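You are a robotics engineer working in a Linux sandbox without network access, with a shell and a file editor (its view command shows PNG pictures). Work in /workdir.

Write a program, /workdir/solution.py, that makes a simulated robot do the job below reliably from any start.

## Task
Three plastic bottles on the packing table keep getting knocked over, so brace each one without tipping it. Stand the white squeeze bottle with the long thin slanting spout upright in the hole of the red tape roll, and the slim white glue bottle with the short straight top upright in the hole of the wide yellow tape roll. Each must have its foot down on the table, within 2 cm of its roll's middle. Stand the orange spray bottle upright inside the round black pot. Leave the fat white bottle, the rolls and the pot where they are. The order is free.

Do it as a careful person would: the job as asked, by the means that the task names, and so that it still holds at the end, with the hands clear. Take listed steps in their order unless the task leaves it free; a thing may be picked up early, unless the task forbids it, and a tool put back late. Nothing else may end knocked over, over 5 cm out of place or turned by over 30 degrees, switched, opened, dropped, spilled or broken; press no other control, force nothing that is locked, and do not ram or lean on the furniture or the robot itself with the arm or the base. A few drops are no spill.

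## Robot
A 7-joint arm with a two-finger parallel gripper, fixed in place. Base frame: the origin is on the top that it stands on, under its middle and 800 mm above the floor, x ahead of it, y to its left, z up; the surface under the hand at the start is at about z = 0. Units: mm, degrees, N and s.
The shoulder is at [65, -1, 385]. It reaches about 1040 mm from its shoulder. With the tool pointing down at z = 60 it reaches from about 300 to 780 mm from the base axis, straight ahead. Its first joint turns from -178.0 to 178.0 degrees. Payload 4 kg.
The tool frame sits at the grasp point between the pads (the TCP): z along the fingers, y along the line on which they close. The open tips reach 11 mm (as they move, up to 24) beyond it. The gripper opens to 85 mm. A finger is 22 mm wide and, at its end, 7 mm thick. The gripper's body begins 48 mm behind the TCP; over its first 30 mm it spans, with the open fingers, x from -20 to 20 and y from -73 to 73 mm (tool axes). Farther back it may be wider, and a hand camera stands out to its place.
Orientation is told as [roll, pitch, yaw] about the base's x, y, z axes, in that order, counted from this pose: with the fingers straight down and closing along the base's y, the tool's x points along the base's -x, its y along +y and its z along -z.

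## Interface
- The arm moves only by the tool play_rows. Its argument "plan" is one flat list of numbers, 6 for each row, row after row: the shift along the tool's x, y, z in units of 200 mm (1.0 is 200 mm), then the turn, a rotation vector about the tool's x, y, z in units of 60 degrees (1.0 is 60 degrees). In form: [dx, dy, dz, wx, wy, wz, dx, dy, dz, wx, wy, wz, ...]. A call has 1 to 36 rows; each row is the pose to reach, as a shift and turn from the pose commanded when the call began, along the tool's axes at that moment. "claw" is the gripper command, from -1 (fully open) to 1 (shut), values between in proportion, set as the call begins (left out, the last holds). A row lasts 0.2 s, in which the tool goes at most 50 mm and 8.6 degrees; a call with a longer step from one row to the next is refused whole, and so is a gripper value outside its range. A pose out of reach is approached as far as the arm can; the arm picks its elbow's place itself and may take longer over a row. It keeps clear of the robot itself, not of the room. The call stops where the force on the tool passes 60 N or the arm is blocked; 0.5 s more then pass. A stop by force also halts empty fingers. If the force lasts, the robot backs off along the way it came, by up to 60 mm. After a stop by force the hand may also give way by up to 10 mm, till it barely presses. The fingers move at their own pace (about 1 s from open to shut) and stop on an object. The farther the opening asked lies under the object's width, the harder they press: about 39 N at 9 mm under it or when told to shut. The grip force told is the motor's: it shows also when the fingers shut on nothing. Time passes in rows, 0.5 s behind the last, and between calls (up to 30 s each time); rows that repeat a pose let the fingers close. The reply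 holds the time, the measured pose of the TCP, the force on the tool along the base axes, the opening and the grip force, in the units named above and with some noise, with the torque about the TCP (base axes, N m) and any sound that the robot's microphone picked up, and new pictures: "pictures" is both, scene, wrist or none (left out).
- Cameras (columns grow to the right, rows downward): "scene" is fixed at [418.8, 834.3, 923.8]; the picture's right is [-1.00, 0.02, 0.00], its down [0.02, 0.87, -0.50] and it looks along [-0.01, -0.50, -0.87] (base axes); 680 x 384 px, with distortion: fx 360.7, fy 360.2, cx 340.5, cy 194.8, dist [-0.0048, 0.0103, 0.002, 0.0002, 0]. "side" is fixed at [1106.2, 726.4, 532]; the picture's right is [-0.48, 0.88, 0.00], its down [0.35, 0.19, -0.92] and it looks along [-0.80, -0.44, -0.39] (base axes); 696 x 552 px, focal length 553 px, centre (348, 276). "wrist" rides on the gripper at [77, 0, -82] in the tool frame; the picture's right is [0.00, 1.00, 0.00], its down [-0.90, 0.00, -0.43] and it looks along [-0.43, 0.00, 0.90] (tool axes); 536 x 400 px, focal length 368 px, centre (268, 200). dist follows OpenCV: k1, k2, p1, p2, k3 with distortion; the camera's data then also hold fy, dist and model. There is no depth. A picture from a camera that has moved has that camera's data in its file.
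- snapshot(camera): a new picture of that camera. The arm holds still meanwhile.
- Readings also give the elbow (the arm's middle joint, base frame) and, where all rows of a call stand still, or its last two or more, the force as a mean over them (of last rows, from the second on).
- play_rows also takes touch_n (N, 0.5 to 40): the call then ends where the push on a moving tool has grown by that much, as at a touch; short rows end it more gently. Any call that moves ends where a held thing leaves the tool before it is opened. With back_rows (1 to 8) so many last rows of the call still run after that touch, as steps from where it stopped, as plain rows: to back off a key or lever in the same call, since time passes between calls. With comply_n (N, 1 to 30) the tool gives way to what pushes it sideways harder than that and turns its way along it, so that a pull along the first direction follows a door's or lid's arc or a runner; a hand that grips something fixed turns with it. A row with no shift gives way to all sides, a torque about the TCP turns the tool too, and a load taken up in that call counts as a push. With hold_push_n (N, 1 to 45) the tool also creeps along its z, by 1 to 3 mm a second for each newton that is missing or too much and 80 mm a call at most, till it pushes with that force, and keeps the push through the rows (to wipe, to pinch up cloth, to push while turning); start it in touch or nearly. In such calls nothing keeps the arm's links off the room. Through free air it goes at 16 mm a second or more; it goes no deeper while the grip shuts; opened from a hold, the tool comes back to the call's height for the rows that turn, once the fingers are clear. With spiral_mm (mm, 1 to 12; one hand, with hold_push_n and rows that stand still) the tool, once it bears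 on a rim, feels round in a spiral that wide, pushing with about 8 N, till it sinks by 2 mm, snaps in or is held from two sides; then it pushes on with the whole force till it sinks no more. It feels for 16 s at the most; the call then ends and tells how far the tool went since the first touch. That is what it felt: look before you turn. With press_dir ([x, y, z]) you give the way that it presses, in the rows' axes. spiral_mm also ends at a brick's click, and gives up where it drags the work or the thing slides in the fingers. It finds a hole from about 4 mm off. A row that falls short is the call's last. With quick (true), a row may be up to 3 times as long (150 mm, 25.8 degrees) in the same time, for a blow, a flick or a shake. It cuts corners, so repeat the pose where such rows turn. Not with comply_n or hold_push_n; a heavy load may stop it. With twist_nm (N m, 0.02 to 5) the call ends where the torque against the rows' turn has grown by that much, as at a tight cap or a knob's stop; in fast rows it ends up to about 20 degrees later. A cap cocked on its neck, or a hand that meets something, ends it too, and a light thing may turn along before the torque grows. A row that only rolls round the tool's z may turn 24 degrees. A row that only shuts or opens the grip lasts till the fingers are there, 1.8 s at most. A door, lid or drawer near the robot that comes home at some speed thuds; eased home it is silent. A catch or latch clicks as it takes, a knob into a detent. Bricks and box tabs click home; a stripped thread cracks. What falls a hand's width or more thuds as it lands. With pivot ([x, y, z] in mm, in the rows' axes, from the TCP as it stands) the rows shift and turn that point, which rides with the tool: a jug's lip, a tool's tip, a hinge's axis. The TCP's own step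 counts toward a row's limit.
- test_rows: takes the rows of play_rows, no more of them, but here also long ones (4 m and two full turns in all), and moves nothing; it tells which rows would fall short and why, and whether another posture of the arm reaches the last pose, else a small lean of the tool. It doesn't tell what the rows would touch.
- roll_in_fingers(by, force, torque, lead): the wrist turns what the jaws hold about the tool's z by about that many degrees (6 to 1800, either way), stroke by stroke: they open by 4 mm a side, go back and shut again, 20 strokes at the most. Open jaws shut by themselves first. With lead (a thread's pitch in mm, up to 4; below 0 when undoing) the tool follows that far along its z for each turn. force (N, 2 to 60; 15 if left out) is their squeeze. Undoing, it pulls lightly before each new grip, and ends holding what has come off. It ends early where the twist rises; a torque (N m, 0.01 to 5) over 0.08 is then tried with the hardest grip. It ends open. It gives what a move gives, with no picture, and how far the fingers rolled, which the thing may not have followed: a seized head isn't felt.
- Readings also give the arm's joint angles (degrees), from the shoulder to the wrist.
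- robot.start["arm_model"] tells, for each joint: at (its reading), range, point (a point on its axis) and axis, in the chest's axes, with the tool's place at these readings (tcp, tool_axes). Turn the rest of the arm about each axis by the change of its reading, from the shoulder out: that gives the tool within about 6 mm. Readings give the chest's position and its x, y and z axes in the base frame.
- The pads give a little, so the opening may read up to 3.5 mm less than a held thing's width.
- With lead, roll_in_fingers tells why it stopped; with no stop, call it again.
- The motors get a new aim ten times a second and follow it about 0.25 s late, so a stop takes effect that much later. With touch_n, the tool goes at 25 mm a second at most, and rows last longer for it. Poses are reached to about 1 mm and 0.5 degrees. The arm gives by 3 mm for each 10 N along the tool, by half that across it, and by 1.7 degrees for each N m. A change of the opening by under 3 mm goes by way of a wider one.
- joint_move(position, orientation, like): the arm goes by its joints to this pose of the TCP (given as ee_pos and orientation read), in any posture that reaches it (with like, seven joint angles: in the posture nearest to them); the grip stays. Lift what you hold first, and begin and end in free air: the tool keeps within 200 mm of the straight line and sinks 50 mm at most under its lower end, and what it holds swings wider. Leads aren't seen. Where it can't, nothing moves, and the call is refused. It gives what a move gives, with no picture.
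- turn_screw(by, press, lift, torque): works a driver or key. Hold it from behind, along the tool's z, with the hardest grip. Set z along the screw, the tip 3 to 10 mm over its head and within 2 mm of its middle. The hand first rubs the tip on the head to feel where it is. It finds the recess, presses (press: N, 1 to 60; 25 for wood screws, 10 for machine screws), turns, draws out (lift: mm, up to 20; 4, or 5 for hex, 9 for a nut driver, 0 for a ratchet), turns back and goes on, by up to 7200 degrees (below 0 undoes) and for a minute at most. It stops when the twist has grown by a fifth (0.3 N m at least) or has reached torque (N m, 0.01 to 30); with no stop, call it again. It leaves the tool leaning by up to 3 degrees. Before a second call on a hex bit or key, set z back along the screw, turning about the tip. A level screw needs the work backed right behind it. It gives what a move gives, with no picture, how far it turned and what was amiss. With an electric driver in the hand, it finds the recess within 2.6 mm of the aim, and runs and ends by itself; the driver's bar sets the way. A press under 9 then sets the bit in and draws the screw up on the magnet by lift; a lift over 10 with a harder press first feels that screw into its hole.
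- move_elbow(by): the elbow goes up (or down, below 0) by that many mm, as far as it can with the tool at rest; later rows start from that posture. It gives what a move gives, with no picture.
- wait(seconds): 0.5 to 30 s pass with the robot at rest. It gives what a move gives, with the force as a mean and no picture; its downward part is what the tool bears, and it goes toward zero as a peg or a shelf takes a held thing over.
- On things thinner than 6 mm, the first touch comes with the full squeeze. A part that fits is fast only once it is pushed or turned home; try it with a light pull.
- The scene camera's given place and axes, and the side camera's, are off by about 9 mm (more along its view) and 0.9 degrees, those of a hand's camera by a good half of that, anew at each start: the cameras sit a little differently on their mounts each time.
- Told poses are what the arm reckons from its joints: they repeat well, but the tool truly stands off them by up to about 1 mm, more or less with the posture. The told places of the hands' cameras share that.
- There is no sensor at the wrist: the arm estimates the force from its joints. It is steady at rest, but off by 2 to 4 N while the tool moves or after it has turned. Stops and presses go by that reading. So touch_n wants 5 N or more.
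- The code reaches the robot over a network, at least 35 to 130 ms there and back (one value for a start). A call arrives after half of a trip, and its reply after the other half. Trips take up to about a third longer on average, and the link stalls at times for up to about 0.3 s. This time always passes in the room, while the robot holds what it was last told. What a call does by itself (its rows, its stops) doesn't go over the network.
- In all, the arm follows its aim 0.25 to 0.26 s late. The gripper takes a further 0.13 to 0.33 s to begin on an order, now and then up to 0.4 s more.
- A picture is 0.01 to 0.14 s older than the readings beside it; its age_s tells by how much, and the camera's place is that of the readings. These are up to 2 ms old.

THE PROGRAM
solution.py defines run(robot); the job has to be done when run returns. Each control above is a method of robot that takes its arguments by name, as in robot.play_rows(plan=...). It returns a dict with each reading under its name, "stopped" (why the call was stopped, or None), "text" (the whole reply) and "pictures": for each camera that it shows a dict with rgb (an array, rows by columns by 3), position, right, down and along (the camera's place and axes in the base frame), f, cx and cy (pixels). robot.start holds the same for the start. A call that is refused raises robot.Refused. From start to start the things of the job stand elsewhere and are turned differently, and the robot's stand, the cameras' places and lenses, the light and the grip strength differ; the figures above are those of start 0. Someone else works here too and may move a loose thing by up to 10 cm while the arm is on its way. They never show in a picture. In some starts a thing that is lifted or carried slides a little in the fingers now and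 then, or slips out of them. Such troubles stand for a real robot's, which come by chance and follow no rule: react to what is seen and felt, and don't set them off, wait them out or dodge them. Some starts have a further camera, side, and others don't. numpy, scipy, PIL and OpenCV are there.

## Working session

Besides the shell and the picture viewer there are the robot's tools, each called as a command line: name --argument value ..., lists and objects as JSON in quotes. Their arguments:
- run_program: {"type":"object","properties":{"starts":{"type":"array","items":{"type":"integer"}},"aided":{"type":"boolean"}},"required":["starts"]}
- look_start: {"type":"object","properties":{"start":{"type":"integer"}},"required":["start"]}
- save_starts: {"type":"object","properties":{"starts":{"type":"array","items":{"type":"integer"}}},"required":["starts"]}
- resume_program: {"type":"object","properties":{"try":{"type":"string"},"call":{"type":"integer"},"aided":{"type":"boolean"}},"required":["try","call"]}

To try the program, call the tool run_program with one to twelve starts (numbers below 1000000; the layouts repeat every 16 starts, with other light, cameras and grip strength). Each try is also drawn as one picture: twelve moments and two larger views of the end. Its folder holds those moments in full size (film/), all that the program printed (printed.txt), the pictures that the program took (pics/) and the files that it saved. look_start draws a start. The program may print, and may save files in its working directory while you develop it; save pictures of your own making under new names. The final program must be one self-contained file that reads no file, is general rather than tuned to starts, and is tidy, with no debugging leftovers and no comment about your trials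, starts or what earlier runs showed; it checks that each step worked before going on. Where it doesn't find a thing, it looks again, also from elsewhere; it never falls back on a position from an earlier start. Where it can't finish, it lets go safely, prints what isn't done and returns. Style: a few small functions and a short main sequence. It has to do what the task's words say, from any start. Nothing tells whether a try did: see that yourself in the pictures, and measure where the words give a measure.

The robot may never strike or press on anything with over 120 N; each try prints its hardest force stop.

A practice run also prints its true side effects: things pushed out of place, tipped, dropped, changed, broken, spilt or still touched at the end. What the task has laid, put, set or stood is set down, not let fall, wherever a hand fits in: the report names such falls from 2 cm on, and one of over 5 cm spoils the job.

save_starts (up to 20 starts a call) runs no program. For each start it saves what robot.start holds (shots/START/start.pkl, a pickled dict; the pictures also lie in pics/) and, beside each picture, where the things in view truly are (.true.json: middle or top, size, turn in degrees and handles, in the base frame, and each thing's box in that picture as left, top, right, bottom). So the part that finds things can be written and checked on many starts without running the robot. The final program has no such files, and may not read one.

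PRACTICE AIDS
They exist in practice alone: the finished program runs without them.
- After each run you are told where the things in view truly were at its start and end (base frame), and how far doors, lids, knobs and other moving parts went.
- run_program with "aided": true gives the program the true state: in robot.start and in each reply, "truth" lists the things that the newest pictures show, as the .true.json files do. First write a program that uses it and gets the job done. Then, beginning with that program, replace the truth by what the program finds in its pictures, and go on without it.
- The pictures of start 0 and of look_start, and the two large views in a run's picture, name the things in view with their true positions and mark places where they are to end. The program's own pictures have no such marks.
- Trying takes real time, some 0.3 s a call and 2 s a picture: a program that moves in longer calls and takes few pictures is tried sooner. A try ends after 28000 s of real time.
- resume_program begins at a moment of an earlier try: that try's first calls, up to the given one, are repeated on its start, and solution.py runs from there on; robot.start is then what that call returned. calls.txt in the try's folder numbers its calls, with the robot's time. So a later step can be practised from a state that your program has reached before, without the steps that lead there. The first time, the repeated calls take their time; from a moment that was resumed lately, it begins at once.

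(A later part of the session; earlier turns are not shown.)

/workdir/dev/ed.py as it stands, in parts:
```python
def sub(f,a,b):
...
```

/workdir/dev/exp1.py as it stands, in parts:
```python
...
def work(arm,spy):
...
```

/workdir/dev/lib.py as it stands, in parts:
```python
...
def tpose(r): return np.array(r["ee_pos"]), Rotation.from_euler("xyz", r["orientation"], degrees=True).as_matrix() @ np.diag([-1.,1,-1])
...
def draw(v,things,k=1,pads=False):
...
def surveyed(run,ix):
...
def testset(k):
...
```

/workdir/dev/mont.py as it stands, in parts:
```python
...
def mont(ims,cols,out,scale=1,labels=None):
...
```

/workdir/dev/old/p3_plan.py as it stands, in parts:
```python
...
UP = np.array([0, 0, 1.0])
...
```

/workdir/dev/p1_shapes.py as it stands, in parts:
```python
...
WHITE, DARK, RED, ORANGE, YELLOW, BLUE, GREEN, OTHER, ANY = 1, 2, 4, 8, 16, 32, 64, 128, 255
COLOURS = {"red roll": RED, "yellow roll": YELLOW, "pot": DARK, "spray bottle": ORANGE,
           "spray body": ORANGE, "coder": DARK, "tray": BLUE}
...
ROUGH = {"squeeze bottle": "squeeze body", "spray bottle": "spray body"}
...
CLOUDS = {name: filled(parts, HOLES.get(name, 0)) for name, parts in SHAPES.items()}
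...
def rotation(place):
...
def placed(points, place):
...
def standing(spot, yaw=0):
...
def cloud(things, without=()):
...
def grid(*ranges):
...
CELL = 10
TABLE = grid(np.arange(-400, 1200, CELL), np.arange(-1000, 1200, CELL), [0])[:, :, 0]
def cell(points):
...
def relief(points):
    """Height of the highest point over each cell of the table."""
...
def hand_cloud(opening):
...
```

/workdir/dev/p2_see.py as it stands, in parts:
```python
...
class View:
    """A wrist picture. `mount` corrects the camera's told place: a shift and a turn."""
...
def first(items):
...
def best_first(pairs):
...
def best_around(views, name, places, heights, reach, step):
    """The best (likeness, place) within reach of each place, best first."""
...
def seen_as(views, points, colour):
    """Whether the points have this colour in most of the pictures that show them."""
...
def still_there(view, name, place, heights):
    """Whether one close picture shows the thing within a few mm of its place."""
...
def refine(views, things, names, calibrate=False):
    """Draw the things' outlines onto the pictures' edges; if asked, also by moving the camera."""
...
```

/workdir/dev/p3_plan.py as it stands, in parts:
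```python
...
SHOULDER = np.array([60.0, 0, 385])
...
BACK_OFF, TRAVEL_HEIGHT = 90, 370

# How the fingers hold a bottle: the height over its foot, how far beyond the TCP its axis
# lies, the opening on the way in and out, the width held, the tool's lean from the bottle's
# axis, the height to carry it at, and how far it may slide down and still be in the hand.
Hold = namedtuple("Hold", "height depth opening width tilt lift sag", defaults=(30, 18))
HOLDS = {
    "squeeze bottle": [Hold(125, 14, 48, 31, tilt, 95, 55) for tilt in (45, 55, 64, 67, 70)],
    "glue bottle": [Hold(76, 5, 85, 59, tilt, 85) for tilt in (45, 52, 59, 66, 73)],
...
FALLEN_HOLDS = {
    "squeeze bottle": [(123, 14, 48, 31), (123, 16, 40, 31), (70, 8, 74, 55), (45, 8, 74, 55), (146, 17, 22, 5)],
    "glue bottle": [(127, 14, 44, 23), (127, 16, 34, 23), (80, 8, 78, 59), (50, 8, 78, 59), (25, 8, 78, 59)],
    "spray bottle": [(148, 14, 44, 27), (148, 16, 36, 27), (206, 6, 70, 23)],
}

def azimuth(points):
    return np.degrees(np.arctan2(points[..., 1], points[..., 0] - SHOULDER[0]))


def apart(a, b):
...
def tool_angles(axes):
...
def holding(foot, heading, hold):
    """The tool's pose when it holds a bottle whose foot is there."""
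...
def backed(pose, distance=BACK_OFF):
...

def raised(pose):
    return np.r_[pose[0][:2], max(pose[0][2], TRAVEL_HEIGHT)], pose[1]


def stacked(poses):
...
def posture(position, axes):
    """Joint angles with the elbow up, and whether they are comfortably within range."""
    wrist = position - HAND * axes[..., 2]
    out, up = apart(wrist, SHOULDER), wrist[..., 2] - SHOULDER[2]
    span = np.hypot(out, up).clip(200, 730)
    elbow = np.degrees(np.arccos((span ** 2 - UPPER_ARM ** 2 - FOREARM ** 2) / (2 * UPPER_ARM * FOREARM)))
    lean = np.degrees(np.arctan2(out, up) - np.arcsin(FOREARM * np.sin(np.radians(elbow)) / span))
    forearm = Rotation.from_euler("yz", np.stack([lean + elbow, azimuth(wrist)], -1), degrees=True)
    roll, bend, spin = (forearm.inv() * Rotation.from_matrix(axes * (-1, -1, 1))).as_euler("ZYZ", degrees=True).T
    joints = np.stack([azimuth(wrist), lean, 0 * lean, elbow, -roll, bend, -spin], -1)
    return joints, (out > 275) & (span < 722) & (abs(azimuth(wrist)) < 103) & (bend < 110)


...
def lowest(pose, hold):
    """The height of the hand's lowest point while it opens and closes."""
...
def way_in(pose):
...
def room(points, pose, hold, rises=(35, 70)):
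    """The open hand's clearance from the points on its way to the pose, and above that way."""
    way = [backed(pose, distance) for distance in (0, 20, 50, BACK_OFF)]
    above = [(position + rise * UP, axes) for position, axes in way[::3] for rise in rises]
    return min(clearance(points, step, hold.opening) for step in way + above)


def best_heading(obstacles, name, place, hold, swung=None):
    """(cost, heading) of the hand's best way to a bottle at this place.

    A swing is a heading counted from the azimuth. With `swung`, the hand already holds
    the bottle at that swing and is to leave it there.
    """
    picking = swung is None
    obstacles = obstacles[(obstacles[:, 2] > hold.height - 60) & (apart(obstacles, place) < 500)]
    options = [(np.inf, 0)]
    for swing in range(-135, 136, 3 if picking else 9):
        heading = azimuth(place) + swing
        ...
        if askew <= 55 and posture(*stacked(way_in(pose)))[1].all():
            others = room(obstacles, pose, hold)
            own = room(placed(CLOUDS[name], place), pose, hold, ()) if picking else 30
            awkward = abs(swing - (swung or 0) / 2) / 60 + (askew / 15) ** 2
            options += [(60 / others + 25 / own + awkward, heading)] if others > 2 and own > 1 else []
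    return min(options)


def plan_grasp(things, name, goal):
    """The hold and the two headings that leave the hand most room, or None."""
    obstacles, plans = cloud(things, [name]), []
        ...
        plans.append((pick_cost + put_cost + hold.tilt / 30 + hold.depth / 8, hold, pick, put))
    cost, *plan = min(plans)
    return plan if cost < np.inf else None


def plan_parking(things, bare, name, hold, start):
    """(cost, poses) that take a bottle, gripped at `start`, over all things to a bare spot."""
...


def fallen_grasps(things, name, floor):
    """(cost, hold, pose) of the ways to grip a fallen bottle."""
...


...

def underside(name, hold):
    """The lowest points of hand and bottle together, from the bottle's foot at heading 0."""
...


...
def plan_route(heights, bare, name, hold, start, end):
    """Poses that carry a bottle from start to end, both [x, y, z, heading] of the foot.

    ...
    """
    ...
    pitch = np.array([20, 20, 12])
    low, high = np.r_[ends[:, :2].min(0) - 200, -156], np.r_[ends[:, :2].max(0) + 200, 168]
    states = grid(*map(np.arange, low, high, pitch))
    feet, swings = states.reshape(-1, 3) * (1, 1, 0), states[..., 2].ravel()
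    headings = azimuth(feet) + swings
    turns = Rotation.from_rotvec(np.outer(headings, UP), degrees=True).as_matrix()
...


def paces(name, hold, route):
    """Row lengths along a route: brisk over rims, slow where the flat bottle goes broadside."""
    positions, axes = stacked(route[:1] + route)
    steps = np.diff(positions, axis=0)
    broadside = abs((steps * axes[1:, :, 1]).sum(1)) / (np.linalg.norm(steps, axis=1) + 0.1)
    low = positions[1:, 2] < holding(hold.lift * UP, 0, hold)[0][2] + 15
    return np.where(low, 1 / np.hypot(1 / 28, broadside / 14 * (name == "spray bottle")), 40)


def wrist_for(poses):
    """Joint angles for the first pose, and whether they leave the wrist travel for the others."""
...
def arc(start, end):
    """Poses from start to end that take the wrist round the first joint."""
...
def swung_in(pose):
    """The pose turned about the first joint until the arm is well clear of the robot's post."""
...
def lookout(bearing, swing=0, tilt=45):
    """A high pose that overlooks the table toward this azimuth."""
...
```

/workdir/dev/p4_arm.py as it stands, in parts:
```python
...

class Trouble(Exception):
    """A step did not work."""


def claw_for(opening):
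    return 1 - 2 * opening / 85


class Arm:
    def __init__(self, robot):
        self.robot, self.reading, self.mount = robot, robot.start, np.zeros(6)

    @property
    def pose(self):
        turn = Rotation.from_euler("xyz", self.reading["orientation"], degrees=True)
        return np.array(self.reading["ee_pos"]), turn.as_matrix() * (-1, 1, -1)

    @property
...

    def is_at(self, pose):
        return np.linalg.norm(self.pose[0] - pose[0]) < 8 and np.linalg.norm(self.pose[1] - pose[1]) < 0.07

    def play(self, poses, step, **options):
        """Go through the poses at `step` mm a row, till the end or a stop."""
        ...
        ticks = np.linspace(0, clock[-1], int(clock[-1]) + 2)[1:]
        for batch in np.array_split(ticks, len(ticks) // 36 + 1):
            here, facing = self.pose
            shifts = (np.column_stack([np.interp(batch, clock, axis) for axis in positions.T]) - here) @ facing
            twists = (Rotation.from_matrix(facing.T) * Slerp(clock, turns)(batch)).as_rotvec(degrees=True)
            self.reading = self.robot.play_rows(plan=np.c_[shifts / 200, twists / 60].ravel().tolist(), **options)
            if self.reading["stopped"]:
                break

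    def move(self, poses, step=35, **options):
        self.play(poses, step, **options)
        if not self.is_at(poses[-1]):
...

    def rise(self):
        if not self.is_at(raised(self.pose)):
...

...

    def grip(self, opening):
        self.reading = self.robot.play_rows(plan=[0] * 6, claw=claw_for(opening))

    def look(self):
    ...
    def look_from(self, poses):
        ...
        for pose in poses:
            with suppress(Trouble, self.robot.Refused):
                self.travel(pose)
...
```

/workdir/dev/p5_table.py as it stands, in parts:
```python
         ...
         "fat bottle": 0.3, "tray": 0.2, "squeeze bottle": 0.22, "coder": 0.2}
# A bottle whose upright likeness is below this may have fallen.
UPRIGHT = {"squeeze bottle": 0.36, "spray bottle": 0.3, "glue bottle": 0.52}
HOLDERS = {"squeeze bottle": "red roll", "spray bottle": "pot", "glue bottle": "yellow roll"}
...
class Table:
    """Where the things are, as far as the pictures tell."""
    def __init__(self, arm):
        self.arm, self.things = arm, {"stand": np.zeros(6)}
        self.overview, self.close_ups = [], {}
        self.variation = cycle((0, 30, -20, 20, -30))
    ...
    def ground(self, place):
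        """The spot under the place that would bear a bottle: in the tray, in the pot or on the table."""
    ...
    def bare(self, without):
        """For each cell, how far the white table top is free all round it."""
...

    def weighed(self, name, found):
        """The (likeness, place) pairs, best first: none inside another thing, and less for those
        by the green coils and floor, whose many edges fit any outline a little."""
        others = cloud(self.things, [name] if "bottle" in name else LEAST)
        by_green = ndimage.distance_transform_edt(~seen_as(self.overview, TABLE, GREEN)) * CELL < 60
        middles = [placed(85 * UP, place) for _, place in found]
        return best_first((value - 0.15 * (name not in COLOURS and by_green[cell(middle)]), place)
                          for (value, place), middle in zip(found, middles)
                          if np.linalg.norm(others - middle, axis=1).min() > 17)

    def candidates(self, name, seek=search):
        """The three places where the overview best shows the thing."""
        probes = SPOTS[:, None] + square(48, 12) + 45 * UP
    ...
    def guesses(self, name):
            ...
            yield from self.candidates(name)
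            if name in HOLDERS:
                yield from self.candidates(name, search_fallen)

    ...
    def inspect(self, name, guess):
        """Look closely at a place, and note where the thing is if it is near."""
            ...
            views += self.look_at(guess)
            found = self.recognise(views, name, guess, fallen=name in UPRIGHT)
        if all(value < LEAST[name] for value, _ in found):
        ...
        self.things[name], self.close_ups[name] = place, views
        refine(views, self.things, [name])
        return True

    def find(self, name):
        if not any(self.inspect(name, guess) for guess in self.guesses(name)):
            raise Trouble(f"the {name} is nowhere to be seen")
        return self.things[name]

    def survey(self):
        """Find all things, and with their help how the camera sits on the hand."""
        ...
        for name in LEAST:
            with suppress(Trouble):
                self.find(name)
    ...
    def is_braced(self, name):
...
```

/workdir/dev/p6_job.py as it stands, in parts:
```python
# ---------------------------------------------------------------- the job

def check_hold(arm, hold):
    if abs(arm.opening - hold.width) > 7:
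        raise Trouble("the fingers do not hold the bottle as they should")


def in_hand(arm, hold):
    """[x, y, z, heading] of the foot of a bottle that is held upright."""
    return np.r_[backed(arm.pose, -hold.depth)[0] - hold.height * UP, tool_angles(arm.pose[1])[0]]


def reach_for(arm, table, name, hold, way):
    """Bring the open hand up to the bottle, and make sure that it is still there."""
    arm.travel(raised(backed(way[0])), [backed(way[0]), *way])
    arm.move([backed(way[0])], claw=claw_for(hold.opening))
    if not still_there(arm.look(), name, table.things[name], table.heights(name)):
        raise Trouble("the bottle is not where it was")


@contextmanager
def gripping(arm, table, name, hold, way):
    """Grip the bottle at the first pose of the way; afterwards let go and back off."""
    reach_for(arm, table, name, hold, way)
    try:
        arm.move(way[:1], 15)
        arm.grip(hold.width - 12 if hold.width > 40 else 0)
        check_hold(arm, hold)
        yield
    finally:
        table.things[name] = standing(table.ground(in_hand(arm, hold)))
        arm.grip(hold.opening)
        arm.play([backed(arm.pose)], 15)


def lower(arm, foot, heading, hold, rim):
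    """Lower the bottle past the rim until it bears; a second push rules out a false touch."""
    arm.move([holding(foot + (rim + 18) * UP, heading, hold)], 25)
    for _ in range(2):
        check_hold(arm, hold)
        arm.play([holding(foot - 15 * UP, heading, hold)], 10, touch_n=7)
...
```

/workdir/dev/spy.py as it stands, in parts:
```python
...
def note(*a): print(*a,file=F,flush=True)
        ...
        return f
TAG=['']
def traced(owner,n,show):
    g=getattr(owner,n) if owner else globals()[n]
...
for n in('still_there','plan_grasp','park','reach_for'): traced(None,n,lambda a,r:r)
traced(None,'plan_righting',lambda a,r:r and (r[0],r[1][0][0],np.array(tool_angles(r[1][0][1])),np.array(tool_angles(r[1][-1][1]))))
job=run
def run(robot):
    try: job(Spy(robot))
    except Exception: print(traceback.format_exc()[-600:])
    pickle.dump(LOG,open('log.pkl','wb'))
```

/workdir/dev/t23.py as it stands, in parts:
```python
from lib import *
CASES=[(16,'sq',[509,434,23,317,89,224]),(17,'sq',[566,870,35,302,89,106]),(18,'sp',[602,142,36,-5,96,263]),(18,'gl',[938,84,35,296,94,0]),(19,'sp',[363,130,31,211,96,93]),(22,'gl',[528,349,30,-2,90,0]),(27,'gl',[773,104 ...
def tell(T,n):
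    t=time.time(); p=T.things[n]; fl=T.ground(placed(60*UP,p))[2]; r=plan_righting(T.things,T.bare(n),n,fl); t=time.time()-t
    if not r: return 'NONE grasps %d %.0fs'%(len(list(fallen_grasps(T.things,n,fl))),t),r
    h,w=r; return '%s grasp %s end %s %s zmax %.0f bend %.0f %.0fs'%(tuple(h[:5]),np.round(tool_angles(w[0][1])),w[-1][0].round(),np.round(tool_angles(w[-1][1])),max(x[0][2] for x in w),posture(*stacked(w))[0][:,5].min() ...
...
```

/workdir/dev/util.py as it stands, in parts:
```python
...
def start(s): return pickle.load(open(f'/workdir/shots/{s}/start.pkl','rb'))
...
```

View /workdir/v/t19.png

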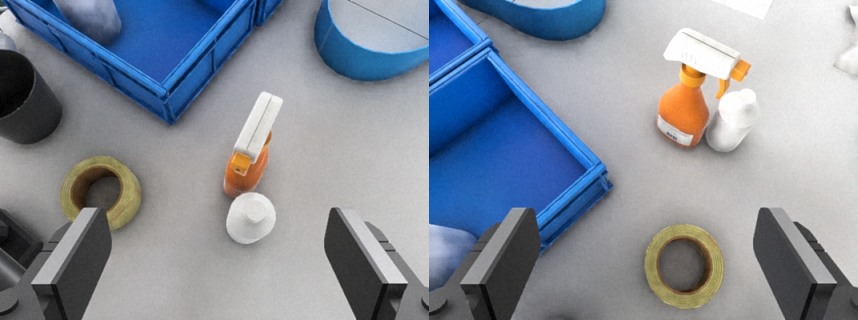

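```bash
cd /workdir/dev; export OMP_NUM_THREADS=1 OPENBLAS_NUM_THREADS=1; python - <<'E'
from ed import *
f='p5_table.py'
between(f,'    def weighed','    def candidates','''    def weighed(self, name, found):
        """The (likeness, place) pairs, best first. A white bottle is doubted inside another thing,
        and by the green coils, whose many edges fit any outline a little."""
        others = cloud(self.things, [name])
        by_green = CELL * ndimage.distance_transform_edt(~seen_as(self.overview, TABLE, GREEN)) < 60

        def doubt(middle):
            return 0.15 * by_green[cell(middle)] + 0.25 * (np.linalg.norm(others - middle, axis=1).min() < 17)
        return best_first((value - (name not in COLOURS) * doubt(placed(85 * UP, place)), place)
                          for value, place in found)

''')
between(f,'LEAST = ','# A bottle whose','''LEAST = {"red roll": 0.15, "yellow roll": 0.15, "pot": 0.25, "spray bottle": 0.17, "glue bottle": 0.33,
         "fat bottle": 0.36, "tray": 0.2, "squeeze bottle": 0.26, "coder": 0.2}
''')
sub(f,'''            if name in HOLDERS:
                yield from''','''            if name in self.handled:
                yield from''')
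sub(f,'self.overview, self.close_ups = [], {}','self.overview, self.close_ups, self.handled = [], {}, set()')
sub(f,'fallen=name in UPRIGHT','fallen=name in self.handled')
sub(f,'''        refine(views, self.things, [name])
        return True''','''        refine(views, self.things, [name])
        if place[4]:
            place[2] += max(0, self.ground(place)[2] - placed(CLOUDS[ROUGH.get(name, name)], place)[:, 2].min())
        return True''')

f='p3_plan.py'
between(f,'def plan_parking','def fallen_grasps','''def in_tool(name, place, pose):
    """Points of a bottle in the axes of the tool that grips it."""
    return (placed(CLOUDS[name][::5], place) - pose[0]) @ pose[1]


def plan_parking(obstacles, bare, bottle, hold, start):
    """(cost, poses) that take a bottle, held at `start`, over all things and down on a bare spot."""
    heights = ndimage.maximum_filter(relief(obstacles), 5)
    load = np.vstack([bottle, hand_cloud(hold.width)[::9]])
    reach = apart(TABLE, SHOULDER)
    spots = TABLE[::5, ::5][((bare > 50) & (reach > 330) & (reach < hold.reach))[::5, ::5]]
    best = np.inf, None
    for spot, swing in product(spots[apart(spots, start[0]).argsort()[:24]], range(-120, 121, 30)):
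        end = holding(spot, azimuth(spot) + swing, hold)
        if bare[cell(end[0] + bottle @ end[1].T)].min() < 20:
            continue
        positions, axes = stacked([start, *arc(start, end)])
        points = positions[:, None] + load @ axes.transpose(0, 2, 1)
        lift = ndimage.maximum_filter((heights[cell(points)] - points[..., 2]).max(1).clip(0), 5) + 25
        way = [start, *zip(positions + np.outer(lift, UP), axes), end]
        joints, reachable = posture(*stacked(way + way_in(end)))
        length = np.linalg.norm(np.diff(positions, axis=0), axis=1).sum()
        cost = length / 150 + lift.max() / 80 + np.ptp(joints[:, 6]) / 120 + 50 / joints[:, 5].min()
        if cost < best[0] and reachable[2:].all() and wrist_for(way_in(start) + way)[1]:
            best = min(best, (cost + cramped(room(obstacles, end, hold)), way), key=first)
    return best


''')
between(f,'def fallen_grasps','def underside','''def fallen_grasps(obstacles, name, place, floor):
    """(cost, hold, pose) of the ways to grip a fallen bottle."""
    obstacles = obstacles[apart(obstacles, place) < 500]
    for size, tilt, spin in product(FALLEN_HOLDS[name], (45, 58, 66, 74, 82, 90, 105, 120, 135), range(0, 360, 10)):
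        hold = Hold(*size, tilt)
        position, axes = holding(np.zeros(3), spin, hold)
        pose = placed(position, place), rotation(place) @ axes
        if pose[1][2, 2] > -0.3 or name == "spray bottle" and hold.opening > 50 and spin % 180:
            continue
        under = lowest(pose, hold) - floor
        if under > 3 and posture(*stacked(way_in(pose)))[1].all():
            awkward = 15 / under + 30 / hold.width + tilt / 15 + 8 * abs(pose[1][2, 1])
            own = room(placed(CLOUDS[name], place), pose, hold, ())
            yield cramped(room(obstacles, pose, hold)) + cramped(4 * own) + awkward, hold, pose


def plan_righting(things, bare, name, floor):
    """The hold and the poses that stand a fallen bottle up, or else lay it within easy reach."""
    obstacles, plans = cloud(things, [name]), {True: [], False: []}
    for cost, hold, pose in sorted(fallen_grasps(obstacles, name, things[name], floor), key=first):
        stands = hold.tilt <= 90 and lowest(holding(np.zeros(3), 0, hold), hold) > 8
        if not stands:
            hold = hold._replace(height=30, tilt=hold.tilt - 90, reach=600)
        if cost < np.inf and len(plans[stands]) < 8:
            more, way = plan_parking(obstacles, bare, in_tool(name, things[name], pose), hold, pose)
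            plans[stands].append((cost + more + 25 * (not stands), hold, way))
    return cheapest(plans[True] + plans[False])


''')
sub(f,'''def best_heading(''','''def cramped(gap):
    return 60 / gap if gap > 2 else np.inf


def cheapest(plans):
    cost, *plan = min(plans + [(np.inf,)], key=first)
    if cost == np.inf:
        raise Impasse("the hand has no room")
    return plan


def best_heading(''')
between(f,'            others = room(obstacles, pose, hold)\n','    return min(options)','''            own = room(placed(CLOUDS[name], place), pose, hold, ()) if picking else 30
            awkward = abs(swing - (swung or 0) / 2) / 60 + (askew / 15) ** 2
            options.append((cramped(room(obstacles, pose, hold)) + cramped(2.4 * own) + awkward, heading))
''')
sub(f,'''    cost, *plan = min(plans)
    return plan if cost < np.inf else None
''','''    return cheapest(plans)
''')
sub(f,'most room, or None."""','most room."""')
between(f,'# How the fingers hold','HOLDS = {','''# How the fingers hold a bottle: the height over its foot, how far beyond the TCP its axis
# lies, the opening on the way in and out, the width held, the tool's lean from the bottle's
# axis, the height to carry it at, how far it may slide down and still be in the hand, and
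# how far from the shoulder it may be put aside.
Hold = namedtuple("Hold", "height depth opening width tilt lift sag reach", defaults=(30, 18, 720))
''')
sub(f,'(206, 6, 70, 23)],','(206, 6, 70, 23), (105, 10, 85, 62)],')
sub(f,'''

def azimuth(points):''','''

class Trouble(Exception):
    """A step did not work."""


class Impasse(Trouble):
    """A step will not work while things stand as they do."""


def azimuth(points):''')
between(f,'    low, high = np.r_[ends','    feet, swings','''    low, high = np.r_[ends[:, :2].min(0) - 200, -156], np.r_[ends[:, :2].max(0) + 200, 168]
    low += (ends[0] - low) % pitch
    states = grid(*map(np.arange, low, high, pitch))
''')
sub(f,'low = positions[1:, 2] <','low = positions[:-1, 2] <')
between(f,'def paces','    steps = np.diff','''def paces(name, hold, way):
    """Row lengths along a way: brisk over rims, slow where the flat bottle goes broadside."""
    positions, axes = stacked(way)
''')

f='p4_arm.py'
between(f,'class Trouble','def claw_for','')
between(f,'        for batch in np.array_split','\n    def move','''        for batch in np.array_split(ticks, len(ticks) // 36 + 1):
            here, facing = self.pose
            shifts = (np.column_stack([np.interp(batch, clock, axis) for axis in positions.T]) - here) @ facing
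            twists = (Rotation.from_matrix(facing.T) * Slerp(clock, turns)(batch)).as_rotvec(degrees=True)
            plan = np.c_[shifts / 200, twists / 60].ravel().tolist()
            if not self.call(self.robot.play_rows, plan=plan, **options) or self.reading["stopped"]:
                break
''')
sub(f,'''    def play(self''','''    def call(self, control, **arguments):
        """Use one of the robot's controls; tell whether the call was accepted."""
        try:
            self.reading = control(**arguments)
        except self.robot.Refused:
            return False
        return True

    def play(self''')
between(f,'    def rise','    def grip','''    def carry(self, poses):
        """Go gently through poses that turn the hand far, keeping the elbow high."""
        for index in range(0, len(poses), 6):
            self.move(poses[index:index + 6], 20)
            if abs(self.reading["joint angles"][2]) > 15:
                self.call(self.robot.move_elbow, by=200)

    def rise(self):
        if not self.is_at(raised(self.pose)):
            self.play([raised(self.pose)], 45)

    def swing_to(self, pose):
        if not self.is_at(pose):
            self.play(arc(self.pose, pose), 45)

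    def jump(self, pose, joints):
        position, axes = swung_in(pose)
        angles = Rotation.from_matrix(axes * (-1, 1, -1)).as_euler("xyz", degrees=True)
        return self.call(self.robot.joint_move, position=position.tolist(), orientation=angles.tolist(),
                         like=np.r_[min(joints[0], 70), joints[1:]].tolist())

    def travel(self, pose, *onward):
        """Take the empty hand over all things to a high pose, ready for the poses `onward`."""
        self.rise()
        self.swing_to(swung_in(self.pose))
        joints = wrist_for([pose, *onward])[0]
        if not self.jump(pose, joints):
            between = lookout(azimuth((self.pose[0] + pose[0]) / 2))
            self.jump(between, posture(*between)[0])
            self.jump(pose, joints)
        self.swing_to(pose)
        if not self.is_at(pose):
            raise Trouble("the hand did not arrive")

''')
sub(f,'suppress(Trouble, self.robot.Refused)','suppress(Trouble)')
sub(f,'self.reading = self.robot.play_rows(plan=[0] * 6, claw=claw_for(opening))','self.call(self.robot.play_rows, plan=[0] * 6, claw=claw_for(opening))')

open('p6_job.py','w').write('''# ---------------------------------------------------------------- the job

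def check_hold(arm, hold):
    if abs(arm.opening - hold.width) > 7:
        raise Trouble("the fingers do not hold the bottle as they should")


def reach_for(arm, table, name, hold, way):
    """Bring the open hand up to the bottle, and make sure that it is still there."""
    arm.travel(*way_in(way[0]), *way)
    arm.move([backed(way[0])], claw=claw_for(hold.opening))
    if not still_there(arm.look(), name, table.things[name], table.heights(name)):
        raise Trouble("the bottle is not where it was")


def lower(arm, hold, end, rim=7):
    """Lower the bottle past the rim until it bears; a second push rules out a false touch."""
    arm.move([lifted(end, rim + 18)], 25)
    for _ in range(2):
        check_hold(arm, hold)
        arm.play([lifted(end, -15)], 10, touch_n=7)
    if arm.pose[0][2] > end[0][2] + 30:
        raise Trouble("the bottle does not go down")


def park(arm, table, name, hold, bottle):
    """Put the bottle that is in the hand on a bare spot nearby, or failing that, straight down."""
    by_spout = arm.opening < 12 < hold.width
    hold = hold._replace(width=arm.opening)
    if by_spout:
        hold, bottle = hold._replace(height=165, depth=5, tilt=hold.tilt + 20), bottle - hold.sag * arm.pose[1][2]
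    way = plan_parking(cloud(table.things, [name]), table.bare(name), bottle, hold, arm.pose)[1]
    try:
        if way is None:
            raise Trouble("there is no bare spot")
        arm.carry(way[1:-1])
        lower(arm, hold, way[-1])
    except Trouble:
        arm.play([lifted(arm.pose, (30 - arm.pose[0][2]) * arm.is_holding)], 10, touch_n=7)
    if by_spout:
        arm.grip(hold.opening)
        arm.play([lifted(arm.pose, -35)], 10, touch_n=7)


@contextmanager
def gripping(arm, table, name, hold, way):
    """Grip the bottle at the first pose of the way; afterwards let go and back off."""
    reach_for(arm, table, name, hold, way)
    bottle = in_tool(name, table.things[name], way[0])
    table.handled.add(name)
    try:
        arm.move(way[:1], 15)
        arm.grip(hold.width - 14 if hold.width > 40 else 0)
        check_hold(arm, hold)
        yield
    except Trouble:
        if arm.is_holding and not arm.is_at(way[0]):
            park(arm, table, name, hold, bottle)
        raise
    finally:
        table.things[name] = standing(table.ground(arm.pose[0]))
        arm.grip(hold.opening)
        arm.play([backed(arm.pose)], 15)


def stand_up(arm, table, name):
    floor = table.ground(placed(60 * UP, table.things[name]))[2]
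    hold, way = plan_righting(table.things, table.bare(name), name, floor)
    with gripping(arm, table, name, hold, way):
        arm.carry(way[1:-1])
        lower(arm, hold, way[-1])


def transfer(arm, table, name):
    place, goal = table.things[name], table.ground(table.things[HOLDERS[name]])
    hold, pick, put = plan_grasp(table.things, name, goal)
    route = plan_route(table.heights(name), table.bare(name) > 50, name, hold, np.r_[place[:3], pick], np.r_[goal, put])
    way = [holding(place, pick, hold), *route]
    with gripping(arm, table, name, hold, way):
        arm.move(route, paces(name, hold, way))
        lower(arm, hold, holding(goal, put, hold), CLOUDS[HOLDERS[name]][:, 2].max())


def brace(arm, table, name):
    """Work until the bottle is seen upright in its holder; tell whether it is."""
    for _ in range(6):
        try:
            if table.is_braced(name):
                return True
            step = stand_up if table.things[name][4] else transfer
            step(arm, table, name)
        except Trouble as trouble:
            print(f"{name}: {trouble}")
            if isinstance(trouble, Impasse):
                break
    return False


def run(robot):
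    arm = Arm(robot)
    table = Table(arm)
    table.survey()
    for check in range(3):
        undone = [name for name in HOLDERS if not brace(arm, table, name)]
        if check and not undone:
            break
    arm.rise()
    for name in undone:
        print(f"Not done: the {name} does not stand in the {HOLDERS[name]}.")
''')
sub('p3_plan.py','''def raised(pose):
    return np.r_[pose[0][:2], max(pose[0][2], TRAVEL_HEIGHT)], pose[1]
''','''def lifted(pose, rise):
    return pose[0] + rise * UP, pose[1]


def raised(pose):
    return lifted(pose, max(0, TRAVEL_HEIGHT - pose[0][2]))
''')
sub('p3_plan.py','above = [(position + rise * UP, axes) for position, axes in way[::3] for rise in rises]','above = [lifted(step, rise) for step in way[::3] for rise in rises]')
sub('p4_arm.py','''    def is_at(''','''    @property
    def is_holding(self):
        return self.opening > 2 and self.reading["finger_force"] > 10

    def is_at(''')

f='spy.py'
sub(f,"            s.n+=1\n","            s.n+=1\n            if s.now['time_s']>CAP: raise TimeoutError('CAP')\n")
sub(f,"TAG=['']\n","TAG=['']; CAP=1700\n_print=print\ndef print(*a): _print(*a); note('# PRINT',*a)\n")
between(f,"traced(None,'plan_righting'",'job=run',"traced(None,'plan_righting',lambda a,r:(tuple(r[0][:5]),*[np.r_[p[0],tool_angles(p[1])].round().astype(int).tolist() for p in(r[1][0],r[1][-1])]))\n")
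sub(f,"    except Exception: print(","    except TimeoutError: print('CAP')\n    except Exception: print(")
sub('t23.py',"r=plan_righting(T.things,T.bare(n),n,fl); t=time.time()-t","r=None\n    with suppress(Impasse): r=plan_righting(T.things,T.bare(n),n,fl)\n    t=time.time()-t")
sub('t23.py',"len(list(fallen_grasps(T.things,n,fl)))","sum(g[0]<np.inf for g in fallen_grasps(cloud(T.things,[n]),n,p,fl))")
sub('t23.py','509,434,23','509,434,28')
E
(python t18.py 0 > a.txt; python t23.py > c.txt) & python t18.py 1 > b.txt; wait; cat a.txt b.txt c.txt | cut -c1-190;  awk '$2=="play" && $17>3 && $17<9 {print FILENAME,$1,$4,$5,$6,$17,$19,$20,$21,$22}' ../runs/01*/full.txt
```

```text
0  t67 -57>90 cl12/24 z231 flip| t30 -63>-81 cl30/30 z219| t45 0>54 cl30/14 z88| [(110, 35), (50, 45)]
2  t67 -54>-72 cl12/30 z231| t66 -45>36 cl30/30 z135 flip| t45 96>54 cl30/14 z88| [(40, 45), (-40, 30)]
4  t67 -57>-45 cl12/30 z225 flip| t30 33>71 cl30/30 z138| t45 75>45 cl26/14 z88| [(-250, 40), (50, 45)]
6  t67 -60>-72 cl12/30 z219| t30 17>54 cl30/30 z138| t45 0>-18 cl30/14 z88| [(40, 50), (-40, 20)]
8  t67 -54>-81 cl12/30 z225| t30 -39>-72 cl30/30 z138| t45 0>-18 cl30/14 z88| [(100, 45), (50, 45)]
10  t67 -57>-72 cl12/30 z231| t54 66>45 cl30/30 z151 flip| t45 0>-54 cl30/14 z88| [(40, 45), (-40, 25)]
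12  t67 -54>-81 cl12/30 z213 flip| t42 36>27 cl30/30 z152 UNREACH| t45 0>-99 cl30/14 z88| [(40, 45), (-40, 45)]
14  t67 -54>-27 cl12/30 z273 flip| t42 -42>-54 cl30/30 z137| t45 0>-18 cl30/14 z88| [(40, 50), (-40, 50)]
1  t64 -39>-18 cl9/30 z219 flip| t30 -48>-72 cl30/30 z138| t45 0>99 cl30/14 z117| [(50, 45), (-30, 10)]
3  t67 -54>-81 cl11/30 z213| t66 -33>-90 cl30/30 z238 flip| t45 0>-99 cl30/14 z88| [(110, 35), (50, 45)]
5  t67 -60>-36 cl12/30 z219 flip| t30 0>62 cl30/30 z153| t45 0>-63 cl30/14 z88| [(50, 45), (-30, 10)]
7  t67 -60>63 cl12/30 z219 flip| t30 39>63 cl30/30 z138| t45 9>45 cl30/14 z88| [(50, 45), (-30, 10)]
9  t64 -30>98 cl9/30 z191 flip| t30 -48>-27 cl30/30 z138| t45 51>-99 cl30/14 z103 flip| [(40, 45), (-40, 40)]
11  t67 -54>-63 cl11/30 z225| t30 53>45 cl30/30 z138| t45 51>27 cl30/14 z88 flip| [(40, 45), (-40, 20)]
13  t64 -36>-18 cl9/30 z219 flip| t30 -39>54 cl30/30 z138| t45 0>-54 cl30/14 z88| [(60, 45), (-20, 15)]
15  t67 -57>-63 cl12/30 z219 flip| t30 24>72 cl30/30 z138| t45 87>54 cl30/14 z88| [(110, 35), (50, 45)]
6887 {'squeeze bottle': 1557, 'glue bottle': 1749, 'spray bottle': 2513, 'squeeze body': 1538, 'spray body': 2130, 'fat bottle': 5014, 'red roll': 1032, 'yellow roll': 1428, 'pot': 1488, 'co
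16 sq [509, 434, 28, 317, 89, 224] NONE grasps 0 5s
17 sq [566, 870, 35, 302, 89, 106] NONE grasps 0 1s
18 sp [602, 142, 36, -5, 96, 263] (30, 16, 36, 27, 15) grasp [-5.  9.  3.] end [496. 401.  45.] [-18.  15.   0.] zmax 175 bend 34 2s
18 gl [938, 84, 35, 296, 94, 0] NONE grasps 0 0s
19 sp [363, 130, 31, 211, 96, 93] NONE grasps 0 0s
22 gl [528, 349, 30, -2, 90, 0] (127, 14, 44, 23, 90) grasp [-2. -0. 10.] end [640. 160. 127.] [-46.  90.   0.] zmax 237 bend 39 16s
27 gl [773, 104, 31, 45, 92, 0] (30, 8, 78, 59, 30) grasp [45. 28.  0.] end [648.  -3.  37.] [60. 30.  0.] zmax 87 bend 31 5s
28 sq [389, 444, 22, 109, 88, 299] (70, 8, 74, 55, 90) grasp [109.   2. -11.] end [647.  43.  70.] [65. 90.  0.] zmax 245 bend 26 9s
27 sp [145, 384, 7, 56, 33, 85] (206, 6, 70, 23, 45) grasp [140.  42.  33.] end [254. 498. 210.] [159.  45.   0.] zmax 337 bend 75 5s
../runs/010_start102/full.txt 113 [297.6, 533.1, 247.4] 5.1    
../runs/010_start102/full.txt 114 [460.2, 328.0, 225.0] 5.1    
../runs/010_start102/full.txt 115 [465.6, 323.0, 195.6] 5.1    
../runs/010_start102/full.txt 116 [466.1, 322.9, 178.5] 5.1 stopped in row 3:
../runs/011_start22/full.txt 106 [335.2, 604.9, 314.8] 5.3    
../runs/011_start22/full.txt 107 [335.2, 605.2, 315.2] 5.3    
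```

```bash
cd /workdir/dev; export OMP_NUM_THREADS=1 OPENBLAS_NUM_THREADS=1; cat > t25.py <<'E'
from t23 import *
for k,n,p in [CASES[0],CASES[1],(22,'sq',[446,701,36,15,90,180]),(28,'sq',[462,595,36,24,90,285]),(17,'sq',[483,808,36,4,90,148])]:
    T,C=testset(k); n=[m for m in HOLDERS if m[:2]==n][0]; place=T.things[n]=np.array(p,float); out=[]; fl=T.ground(place)[2]
    tr=T.things['tray']; print(k,'foot,cap in tray axes',[((placed(h*UP,place)-tr[:3])@rotation(tr)).round() for h in (0,123)],'fat',((T.things['fat bottle'][:3]-tr[:3])@rotation(tr)).round())
    for size,tilt,spin in product(FALLEN_HOLDS[n],(45,58,66,74,82,90,105,120,135),range(0,360,10)):
        hold=Hold(*size,tilt); position,axes=holding(np.zeros(3),spin,hold); pose=placed(position,place),rotation(place)@axes
        if pose[1][2,2]>-.3: continue
        r=[room(placed(CLOUDS[m],T.things[m]),pose,hold) for m in('tray','fat bottle')]+[room(placed(CLOUDS[n],place),pose,hold,()),lowest(pose,hold)-fl]
        out.append((min(r),np.round(r).tolist(),size,tilt,np.round(tool_angles(pose[1])).tolist(),posture(*stacked(way_in(pose)))[1]*1))
    for o in best_first(out)[:3]: print('   ',*o[1:])
E
python t25.py
```

```text
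16 foot,cap in tray axes [array([-154.,  -46.,   28.]), array([-150., -169.,   30.])] fat [-50.  56.   8.]
    [1.0, 30.0, 5.0, 4.0] (146, 17, 22, 5) 90 [-41.0, 2.0, 64.0] [1 1 1]
    [1.0, 30.0, 4.0, 3.0] (146, 17, 22, 5) 82 [-41.0, -6.0, 64.0] [1 1 1]
    [0.0, 30.0, 8.0, 1.0] (123, 14, 48, 31) 45 [-44.0, -44.0, -36.0] [0 0 0]
17 foot,cap in tray axes [array([ 95., 121.,  35.]), array([67.,  1., 37.])] fat [-50.  56.   8.]
    [18.0, 22.0, 8.0, 9.0] (123, 14, 48, 31) 58 [-58.0, -31.0, 16.0] [0 0 0]
    [17.0, 14.0, 8.0, 9.0] (123, 14, 48, 31) 66 [-58.0, -23.0, 16.0] [0 0 0]
    [7.0, 29.0, 8.0, 13.0] (123, 14, 48, 31) 58 [-58.0, -31.0, 6.0] [0 0 0]
22 foot,cap in tray axes [array([-11., 135.,  36.]), array([95., 74., 36.])] fat [-51.  56.   8.]
    [8.0, 11.0, 9.0, 10.0] (70, 8, 74, 55) 90 [15.0, -0.0, -10.0] [0 0 0]
    [13.0, 7.0, 9.0, 15.0] (70, 8, 74, 55) 90 [15.0, -0.0, 0.0] [0 0 0]
    [4.0, 15.0, 6.0, 10.0] (123, 14, 48, 31) 120 [15.0, 30.0, -10.0] [0 0 0]
28 foot,cap in tray axes [array([-73., 148.,  36.]), array([ 42., 104.,  36.])] fat [-50.  56.   8.]
    [8.0, 10.0, 8.0, 16.0] (123, 14, 48, 31) 90 [24.0, -0.0, -5.0] [0 0 0]
    [6.0, 20.0, 8.0, 15.0] (123, 14, 48, 31) 82 [24.0, -8.0, -5.0] [0 0 0]
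    [5.0, 13.0, 8.0, 15.0] (123, 14, 48, 31) 82 [24.0, -8.0, 5.0] [0 0 0]
17 foot,cap in tray axes [array([ -8., 136.,  36.]), array([85., 55., 36.])] fat [-50.  56.   8.]
    [6.0, 7.0, 8.0, 12.0] (123, 14, 48, 31) 105 [4.0, 15.0, 8.0] [0 0 0]
    [8.0, 6.0, 4.0, 14.0] (123, 16, 40, 31) 105 [4.0, 15.0, 8.0] [0 0 0]
    [6.0, 6.0, 4.0, 11.0] (123, 16, 40, 31) 120 [4.0, 30.0, -12.0] [0 0 0]
```

```bash
cd /workdir/dev; export OMP_NUM_THREADS=1 OPENBLAS_NUM_THREADS=1; cat > t19.py <<'E'
from lib import *
ims=[]
V,T=surveyed('../runs/011_start16',{163,164})
T2,C=testset(19)
for v,t in [(V[0],T),(V[1],T),(T2.overview[1],T2),(C['yellow roll'][0],T2)]:
    ims.append(draw(v,{'tray':t.things['tray'],'stand':np.zeros(6)},2))
mont(ims,2,'../v/t19.png',0.75)
E
python t19.py
```

```text
(no output)
```

View /workdir/v/t19.png

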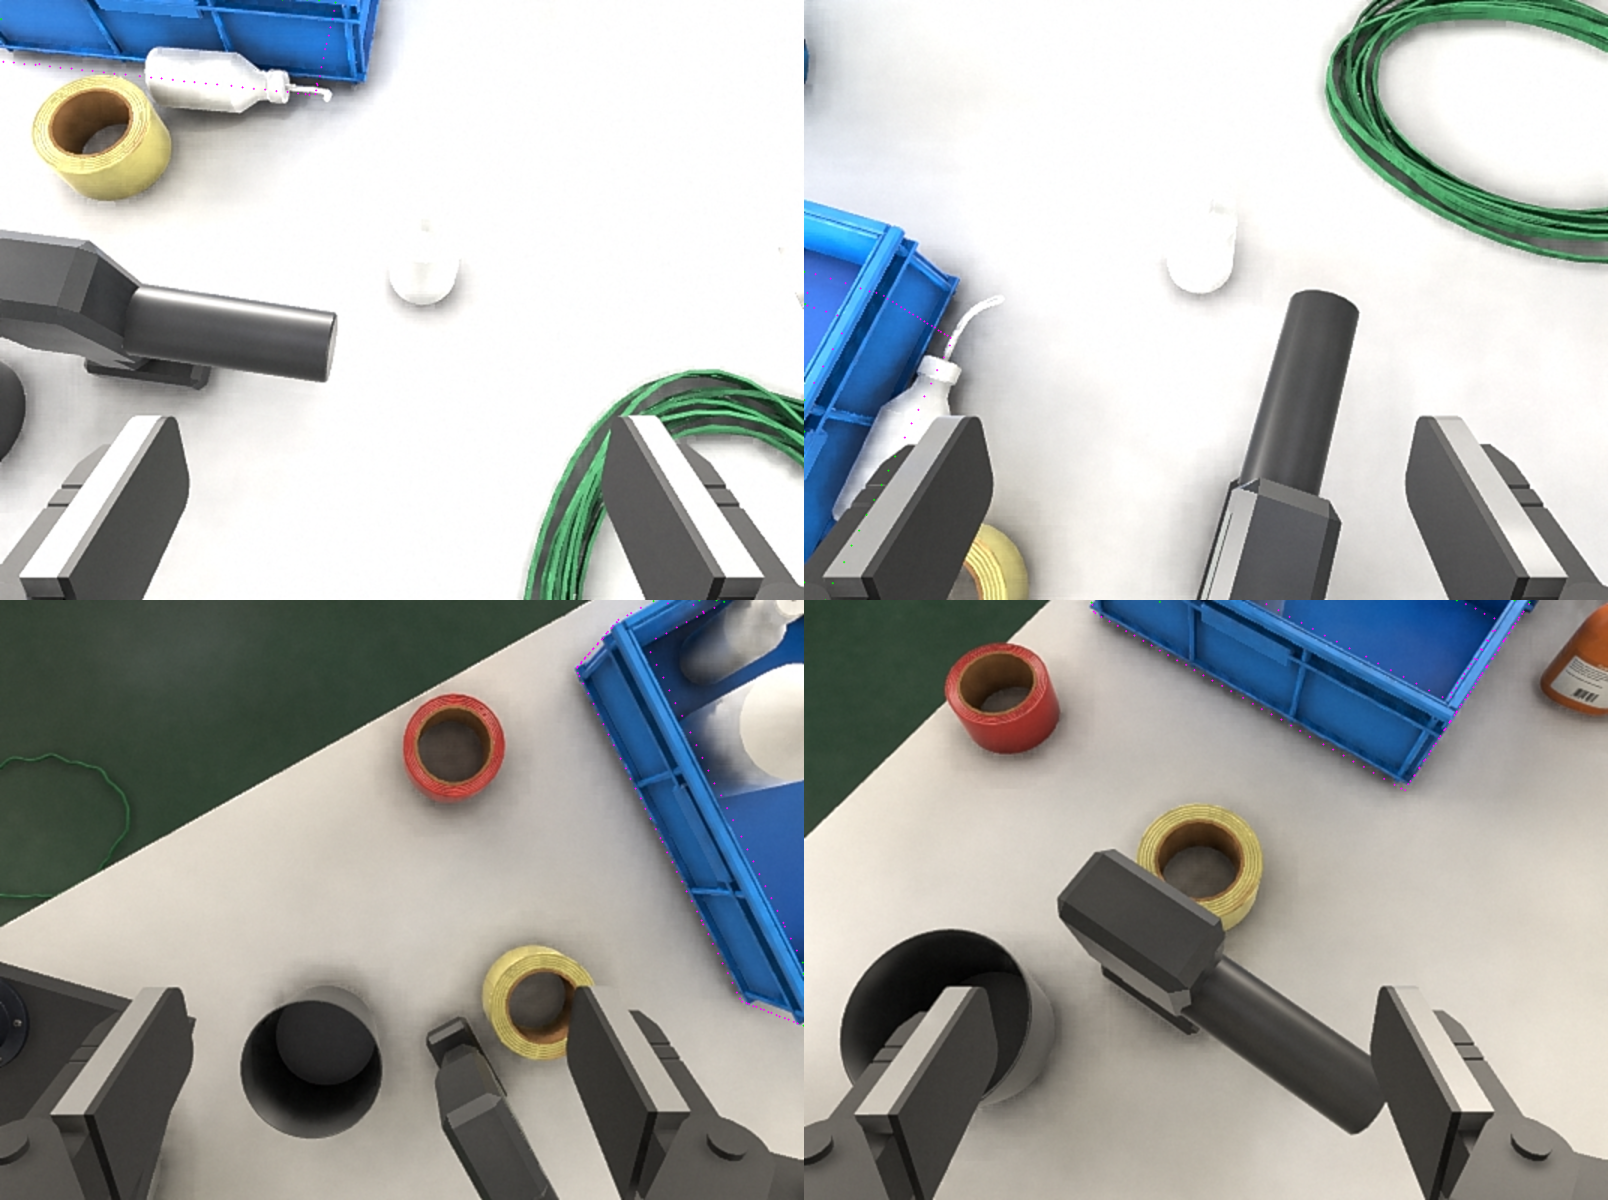

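```bash
cd /workdir/dev; export OMP_NUM_THREADS=1 OPENBLAS_NUM_THREADS=1; cat > t19.py <<'E'
from lib import *
L=pickle.load(open('../runs/011_start16/log.pkl','rb'))[:166]
T,C=testset(16); m=T.overview[0].mount
for i,l in enumerate(L):
    if i<80: continue
    v=View(l['pic'],tpose(l['now']),l['now']['gripper_width'],m)
    if (v.colours==BLUE).mean()>.12:
        r=best_around([v],'tray',[T.things['tray']],T.heights('tray'),60,4)[0]; print(i,l['n'],round(100*r[0]),(r[1]-T.things['tray'])[:2].astype(int),end='; ')
E
python t19.py; python ev_old.py ../runs/011_start16 | head -12 | cut -c1-150
```

```text
80 233 64 [0 4]; 81 236 57 [4 0]; 82 241 56 [0 0]; 87 259 52 [0 0]; 88 264 58 [0 0]; 89 269 46 [  0 -16]; 92 285 39 [12 -8]; 94 293 36 [ 8 -4]; 98 303 45 [ 12 -12]; 99 305 50 [4 0]; 100 308 44 [ 8 -4]; 102 316 31 [12  4]; 105 337 36 [ 44 -32]; 106 342 45 [ 44 -32]; 107 345 42 [ 44 -28]; 108 350 47 [ 48 -36]; 115 368 60 [ 48 -24]; 116 370 52 [ 44 -28]; 118 377 40 [ 40 -20]; 119 382 46 [ 36 -16]; 120 385 46 [ 44 -24]; 121 390 37 [ 40 -20]; 124 397 39 [ 44 -24]; 125 402 47 [ 40 -20]; 126 405 52 [ 44 -24]; 127 408 36 [ 36 -16]; 130 416 46 [ 48 -28]; 131 421 38 [ 40 -20]; 132 424 51 [ 44 -24]; 133 427 35 [ 40 -20]; 136 435 50 [ 44 -24]; 137 438 34 [ 40 -20]; 138 441 40 [ 44 -24]; 139 446 44 [ 44 -24]; 143 456 36 [ 40 -24]; 154 497 34 [ 40 -20]; 155 502 29 [ 52 -32]; 156 505 35 [ 32 -36]; 159 514 47 [ 44 -24]; 161 528 34 [ 56 -12]; 162 533 29 [ 48 -28]; == ../runs/011_start16
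  197.8 59 gl None v 19 19 19 pic 22 [('glue', [767, 197, 68], 61, 0)]
  1038.6 246 REFUSED joint_move
  1055.3 250 surveyed
  1136.7 274 DROP squeeze bottle [318.  491.1 285.5] 342.50104512771685
  1202.7 294 sq [325, 503, 30, 94, 96, 164] v 37 35 35 pic 95 [('wash', [309, 601, 47], 6, 90)]
  1202.7 294 plan squeeze bottle None
  1294.7 312 plan squeeze bottle (Hold(70, 8, 74, 55, 90, 30, 18), ([315.4, 577.5, 35.2]), ([ 96. , -0.8, -16.2]), ([-10.4, 90. ,  0. ]))
  1350.4 323 park squeeze bottle None 3.3s
  1360.8 327 REFUSED joint_move
  1426.7 349 sq None v 16 15 15 pic 108 [('wash', [566, 360, 41], 47, 90)]
  1548.3 389 sq [509, 434, 23, 317, 89, 224] v 50 49 46 pic 121 [('wash', [566, 360, 41], 47, 90)]
```

```bash
cd /workdir/dev; cat > J.sh <<'E'
awk -v a=$2 -v b=$3 '$1>=a && $1<=b && ($2=="play"||$2=="join"||$2=="move"||$2=="REFUSED")' ../runs/$1/full.txt | sed -E 's/\.[0-9]//g; s/,//g; s/stopped in //' | cut -c1-125
E
bash J.sh 011_start16 313 333
```

```text
314 play 1328 [289 576 370] [63 44 -31 54 38 84 6] [-0 -3 0] 85 0 
315 play 1331 [288 577 122] [63 58 -25 73 47 55 -9] [-2 -3 -0] 74 0 
317 play 1333 [315 577 34] [62 67 -23 71 51 48 -11] [-1 -2 1] 74 0 
318 play 1334 [315 577 34] [62 68 -23 70 51 49 -11] [-2 -1 0] 55 29 
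319 play 1338 [312 553 103] [116 107 67 49 8 76 -119] [-0 0 -2] 55 30 
320 play 1346 [393 796 102] [102 111 81 38 25 36 -128] [-0 0 -2] 55 29 
321 play 1347 [393 795 100] [101 111 81 37 25 37 -128] [-1 1 -2] 55 29 
322 play 1349 [393 795 54] [96 115 81 24 25 45 -128] [-0 -1 -1] 55 29 
323 play 1350 [392 796 55] [97 115 81 26 25 43 -129] [1 0 -2] 55 29 
324 play 1351 [392 795 55] [97 115 82 25 25 44 -129] [0 2 -2] 73 0 
325 play 1353 [315 749 54] [115 116 78 48 23 37 -133] [1 0 -1] 74 0 
326 play 1355 [314 749 370] [122 84 81 75 30 18 -113] [1 0 -1] 74 0 
327 play 1360 [285 229 370] [70 27 91 126 123 -97 -29] [0 -0 -0] 73 0 
328 REFUSED joint_move [  4.   8.   0. 125. -48.  69. 130.] [70 27 91 126 123 -97 -29] it found no way there; nothing moved
329 join 1368 [465 412 550] [47 6 2 89 -0 39 0] [0 -2 -0] 74 0 
330 join 1376 [284 228 369] [5 7 2 125 -47 69 130] [1 0 0] 74 0 
331 play 1377 [284 228 369] [5 7 2 125 -47 69 130] [2 -0 0] 85 0 
333 play 1382 [151 362 370] [115 3 18 118 35 53 -91] [-0 -2 0] 85 0 
```

```bash
cd /workdir/dev; export OMP_NUM_THREADS=1 OPENBLAS_NUM_THREADS=1; python - <<'E'
from ed import *
sub('p3_plan.py','''    return joints, (out > 275) & (span < 722) & (abs(azimuth(wrist)) < 103) & (bend < 110)''','''    forearm_clear = (wrist[..., 2] > 230) | (lean + elbow > 147)
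    return joints, (out > 275) & (span < 722) & (abs(azimuth(wrist)) < 103) & (bend < 110) & forearm_clear''')
sub('p5_table.py','''    def survey(self):''','''    def find_neighbours(self, name):
        """Look again at the things round a bottle, which its fall may have shifted."""
        for other in self.close_ups.keys() & self.things.keys() - {name, HOLDERS[name]}:
            if apart(placed(CLOUDS[other], self.things[other]), self.things[name]).min() < 150:
                self.inspect(other, self.things[other])

    def survey(self):''')
sub('p5_table.py','raise Trouble(f"the {name} is nowhere','raise Impasse(f"the {name} is nowhere')
sub('p6_job.py','''            step = stand_up if''','''            if name in table.handled:
                table.find_neighbours(name)
            step = stand_up if''')
open('drop.py','w').write('''

# ---- practice only: let one bottle fall on its holder's rim once, to test the recovery
_move=Arm.move; _transfer=transfer; NOW=[None]; DONE=[]
def transfer(arm,table,name):
    NOW[0]=name; _transfer(arm,table,name)
def move(self,poses,step=35,**o):
    h=int(self.robot.start['pictures']['wrist']['rgb'].astype(int).sum())
    if np.ndim(step) and not DONE and NOW[0]==list(HOLDERS)[h%3]:
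        k=max(i for i,p in enumerate(poses) if apart(p[0],poses[-1][0])>(70 if NOW[0][:2]=='sp' else 58))
        _move(self,poses[:k+1],step[:k+1]); DONE.append(1)
        d=poses[k][0]-poses[-1][0]; p=poses[-1][0]+d/np.linalg.norm(d[:2])*(75 if NOW[0][:2]=='sp' else 62); p[2]=poses[k][0][2]
        self.play([(p,poses[k][1])],20); self.grip(85); note('# DROP',NOW[0],p)
        raise Trouble('test drop')
    _move(self,poses,step,**o)
Arm.move=move
''')
E
(python t18.py 0 > a.txt; python t23.py > c.txt) & python t18.py 1 > b.txt; wait; cat a.txt b.txt | grep -c "t[0-9]"; cat a.txt b.txt | grep "UNREACH\|WRIST" | cut -c1-120; grep -c NONE c.txt; cat p[1-9]_*.py spy.py drop.py > ../solution.py; python -m pyflakes ../solution.py
```

```text
16
12  t67 -54>-81 cl12/30 z213 flip| t42 36>27 cl30/30 z152 UNREACH| t45 0>-99 cl30/14 z88| [(40, 45), (-40, 45)]
4
python3.13: No module named pyflakes
```

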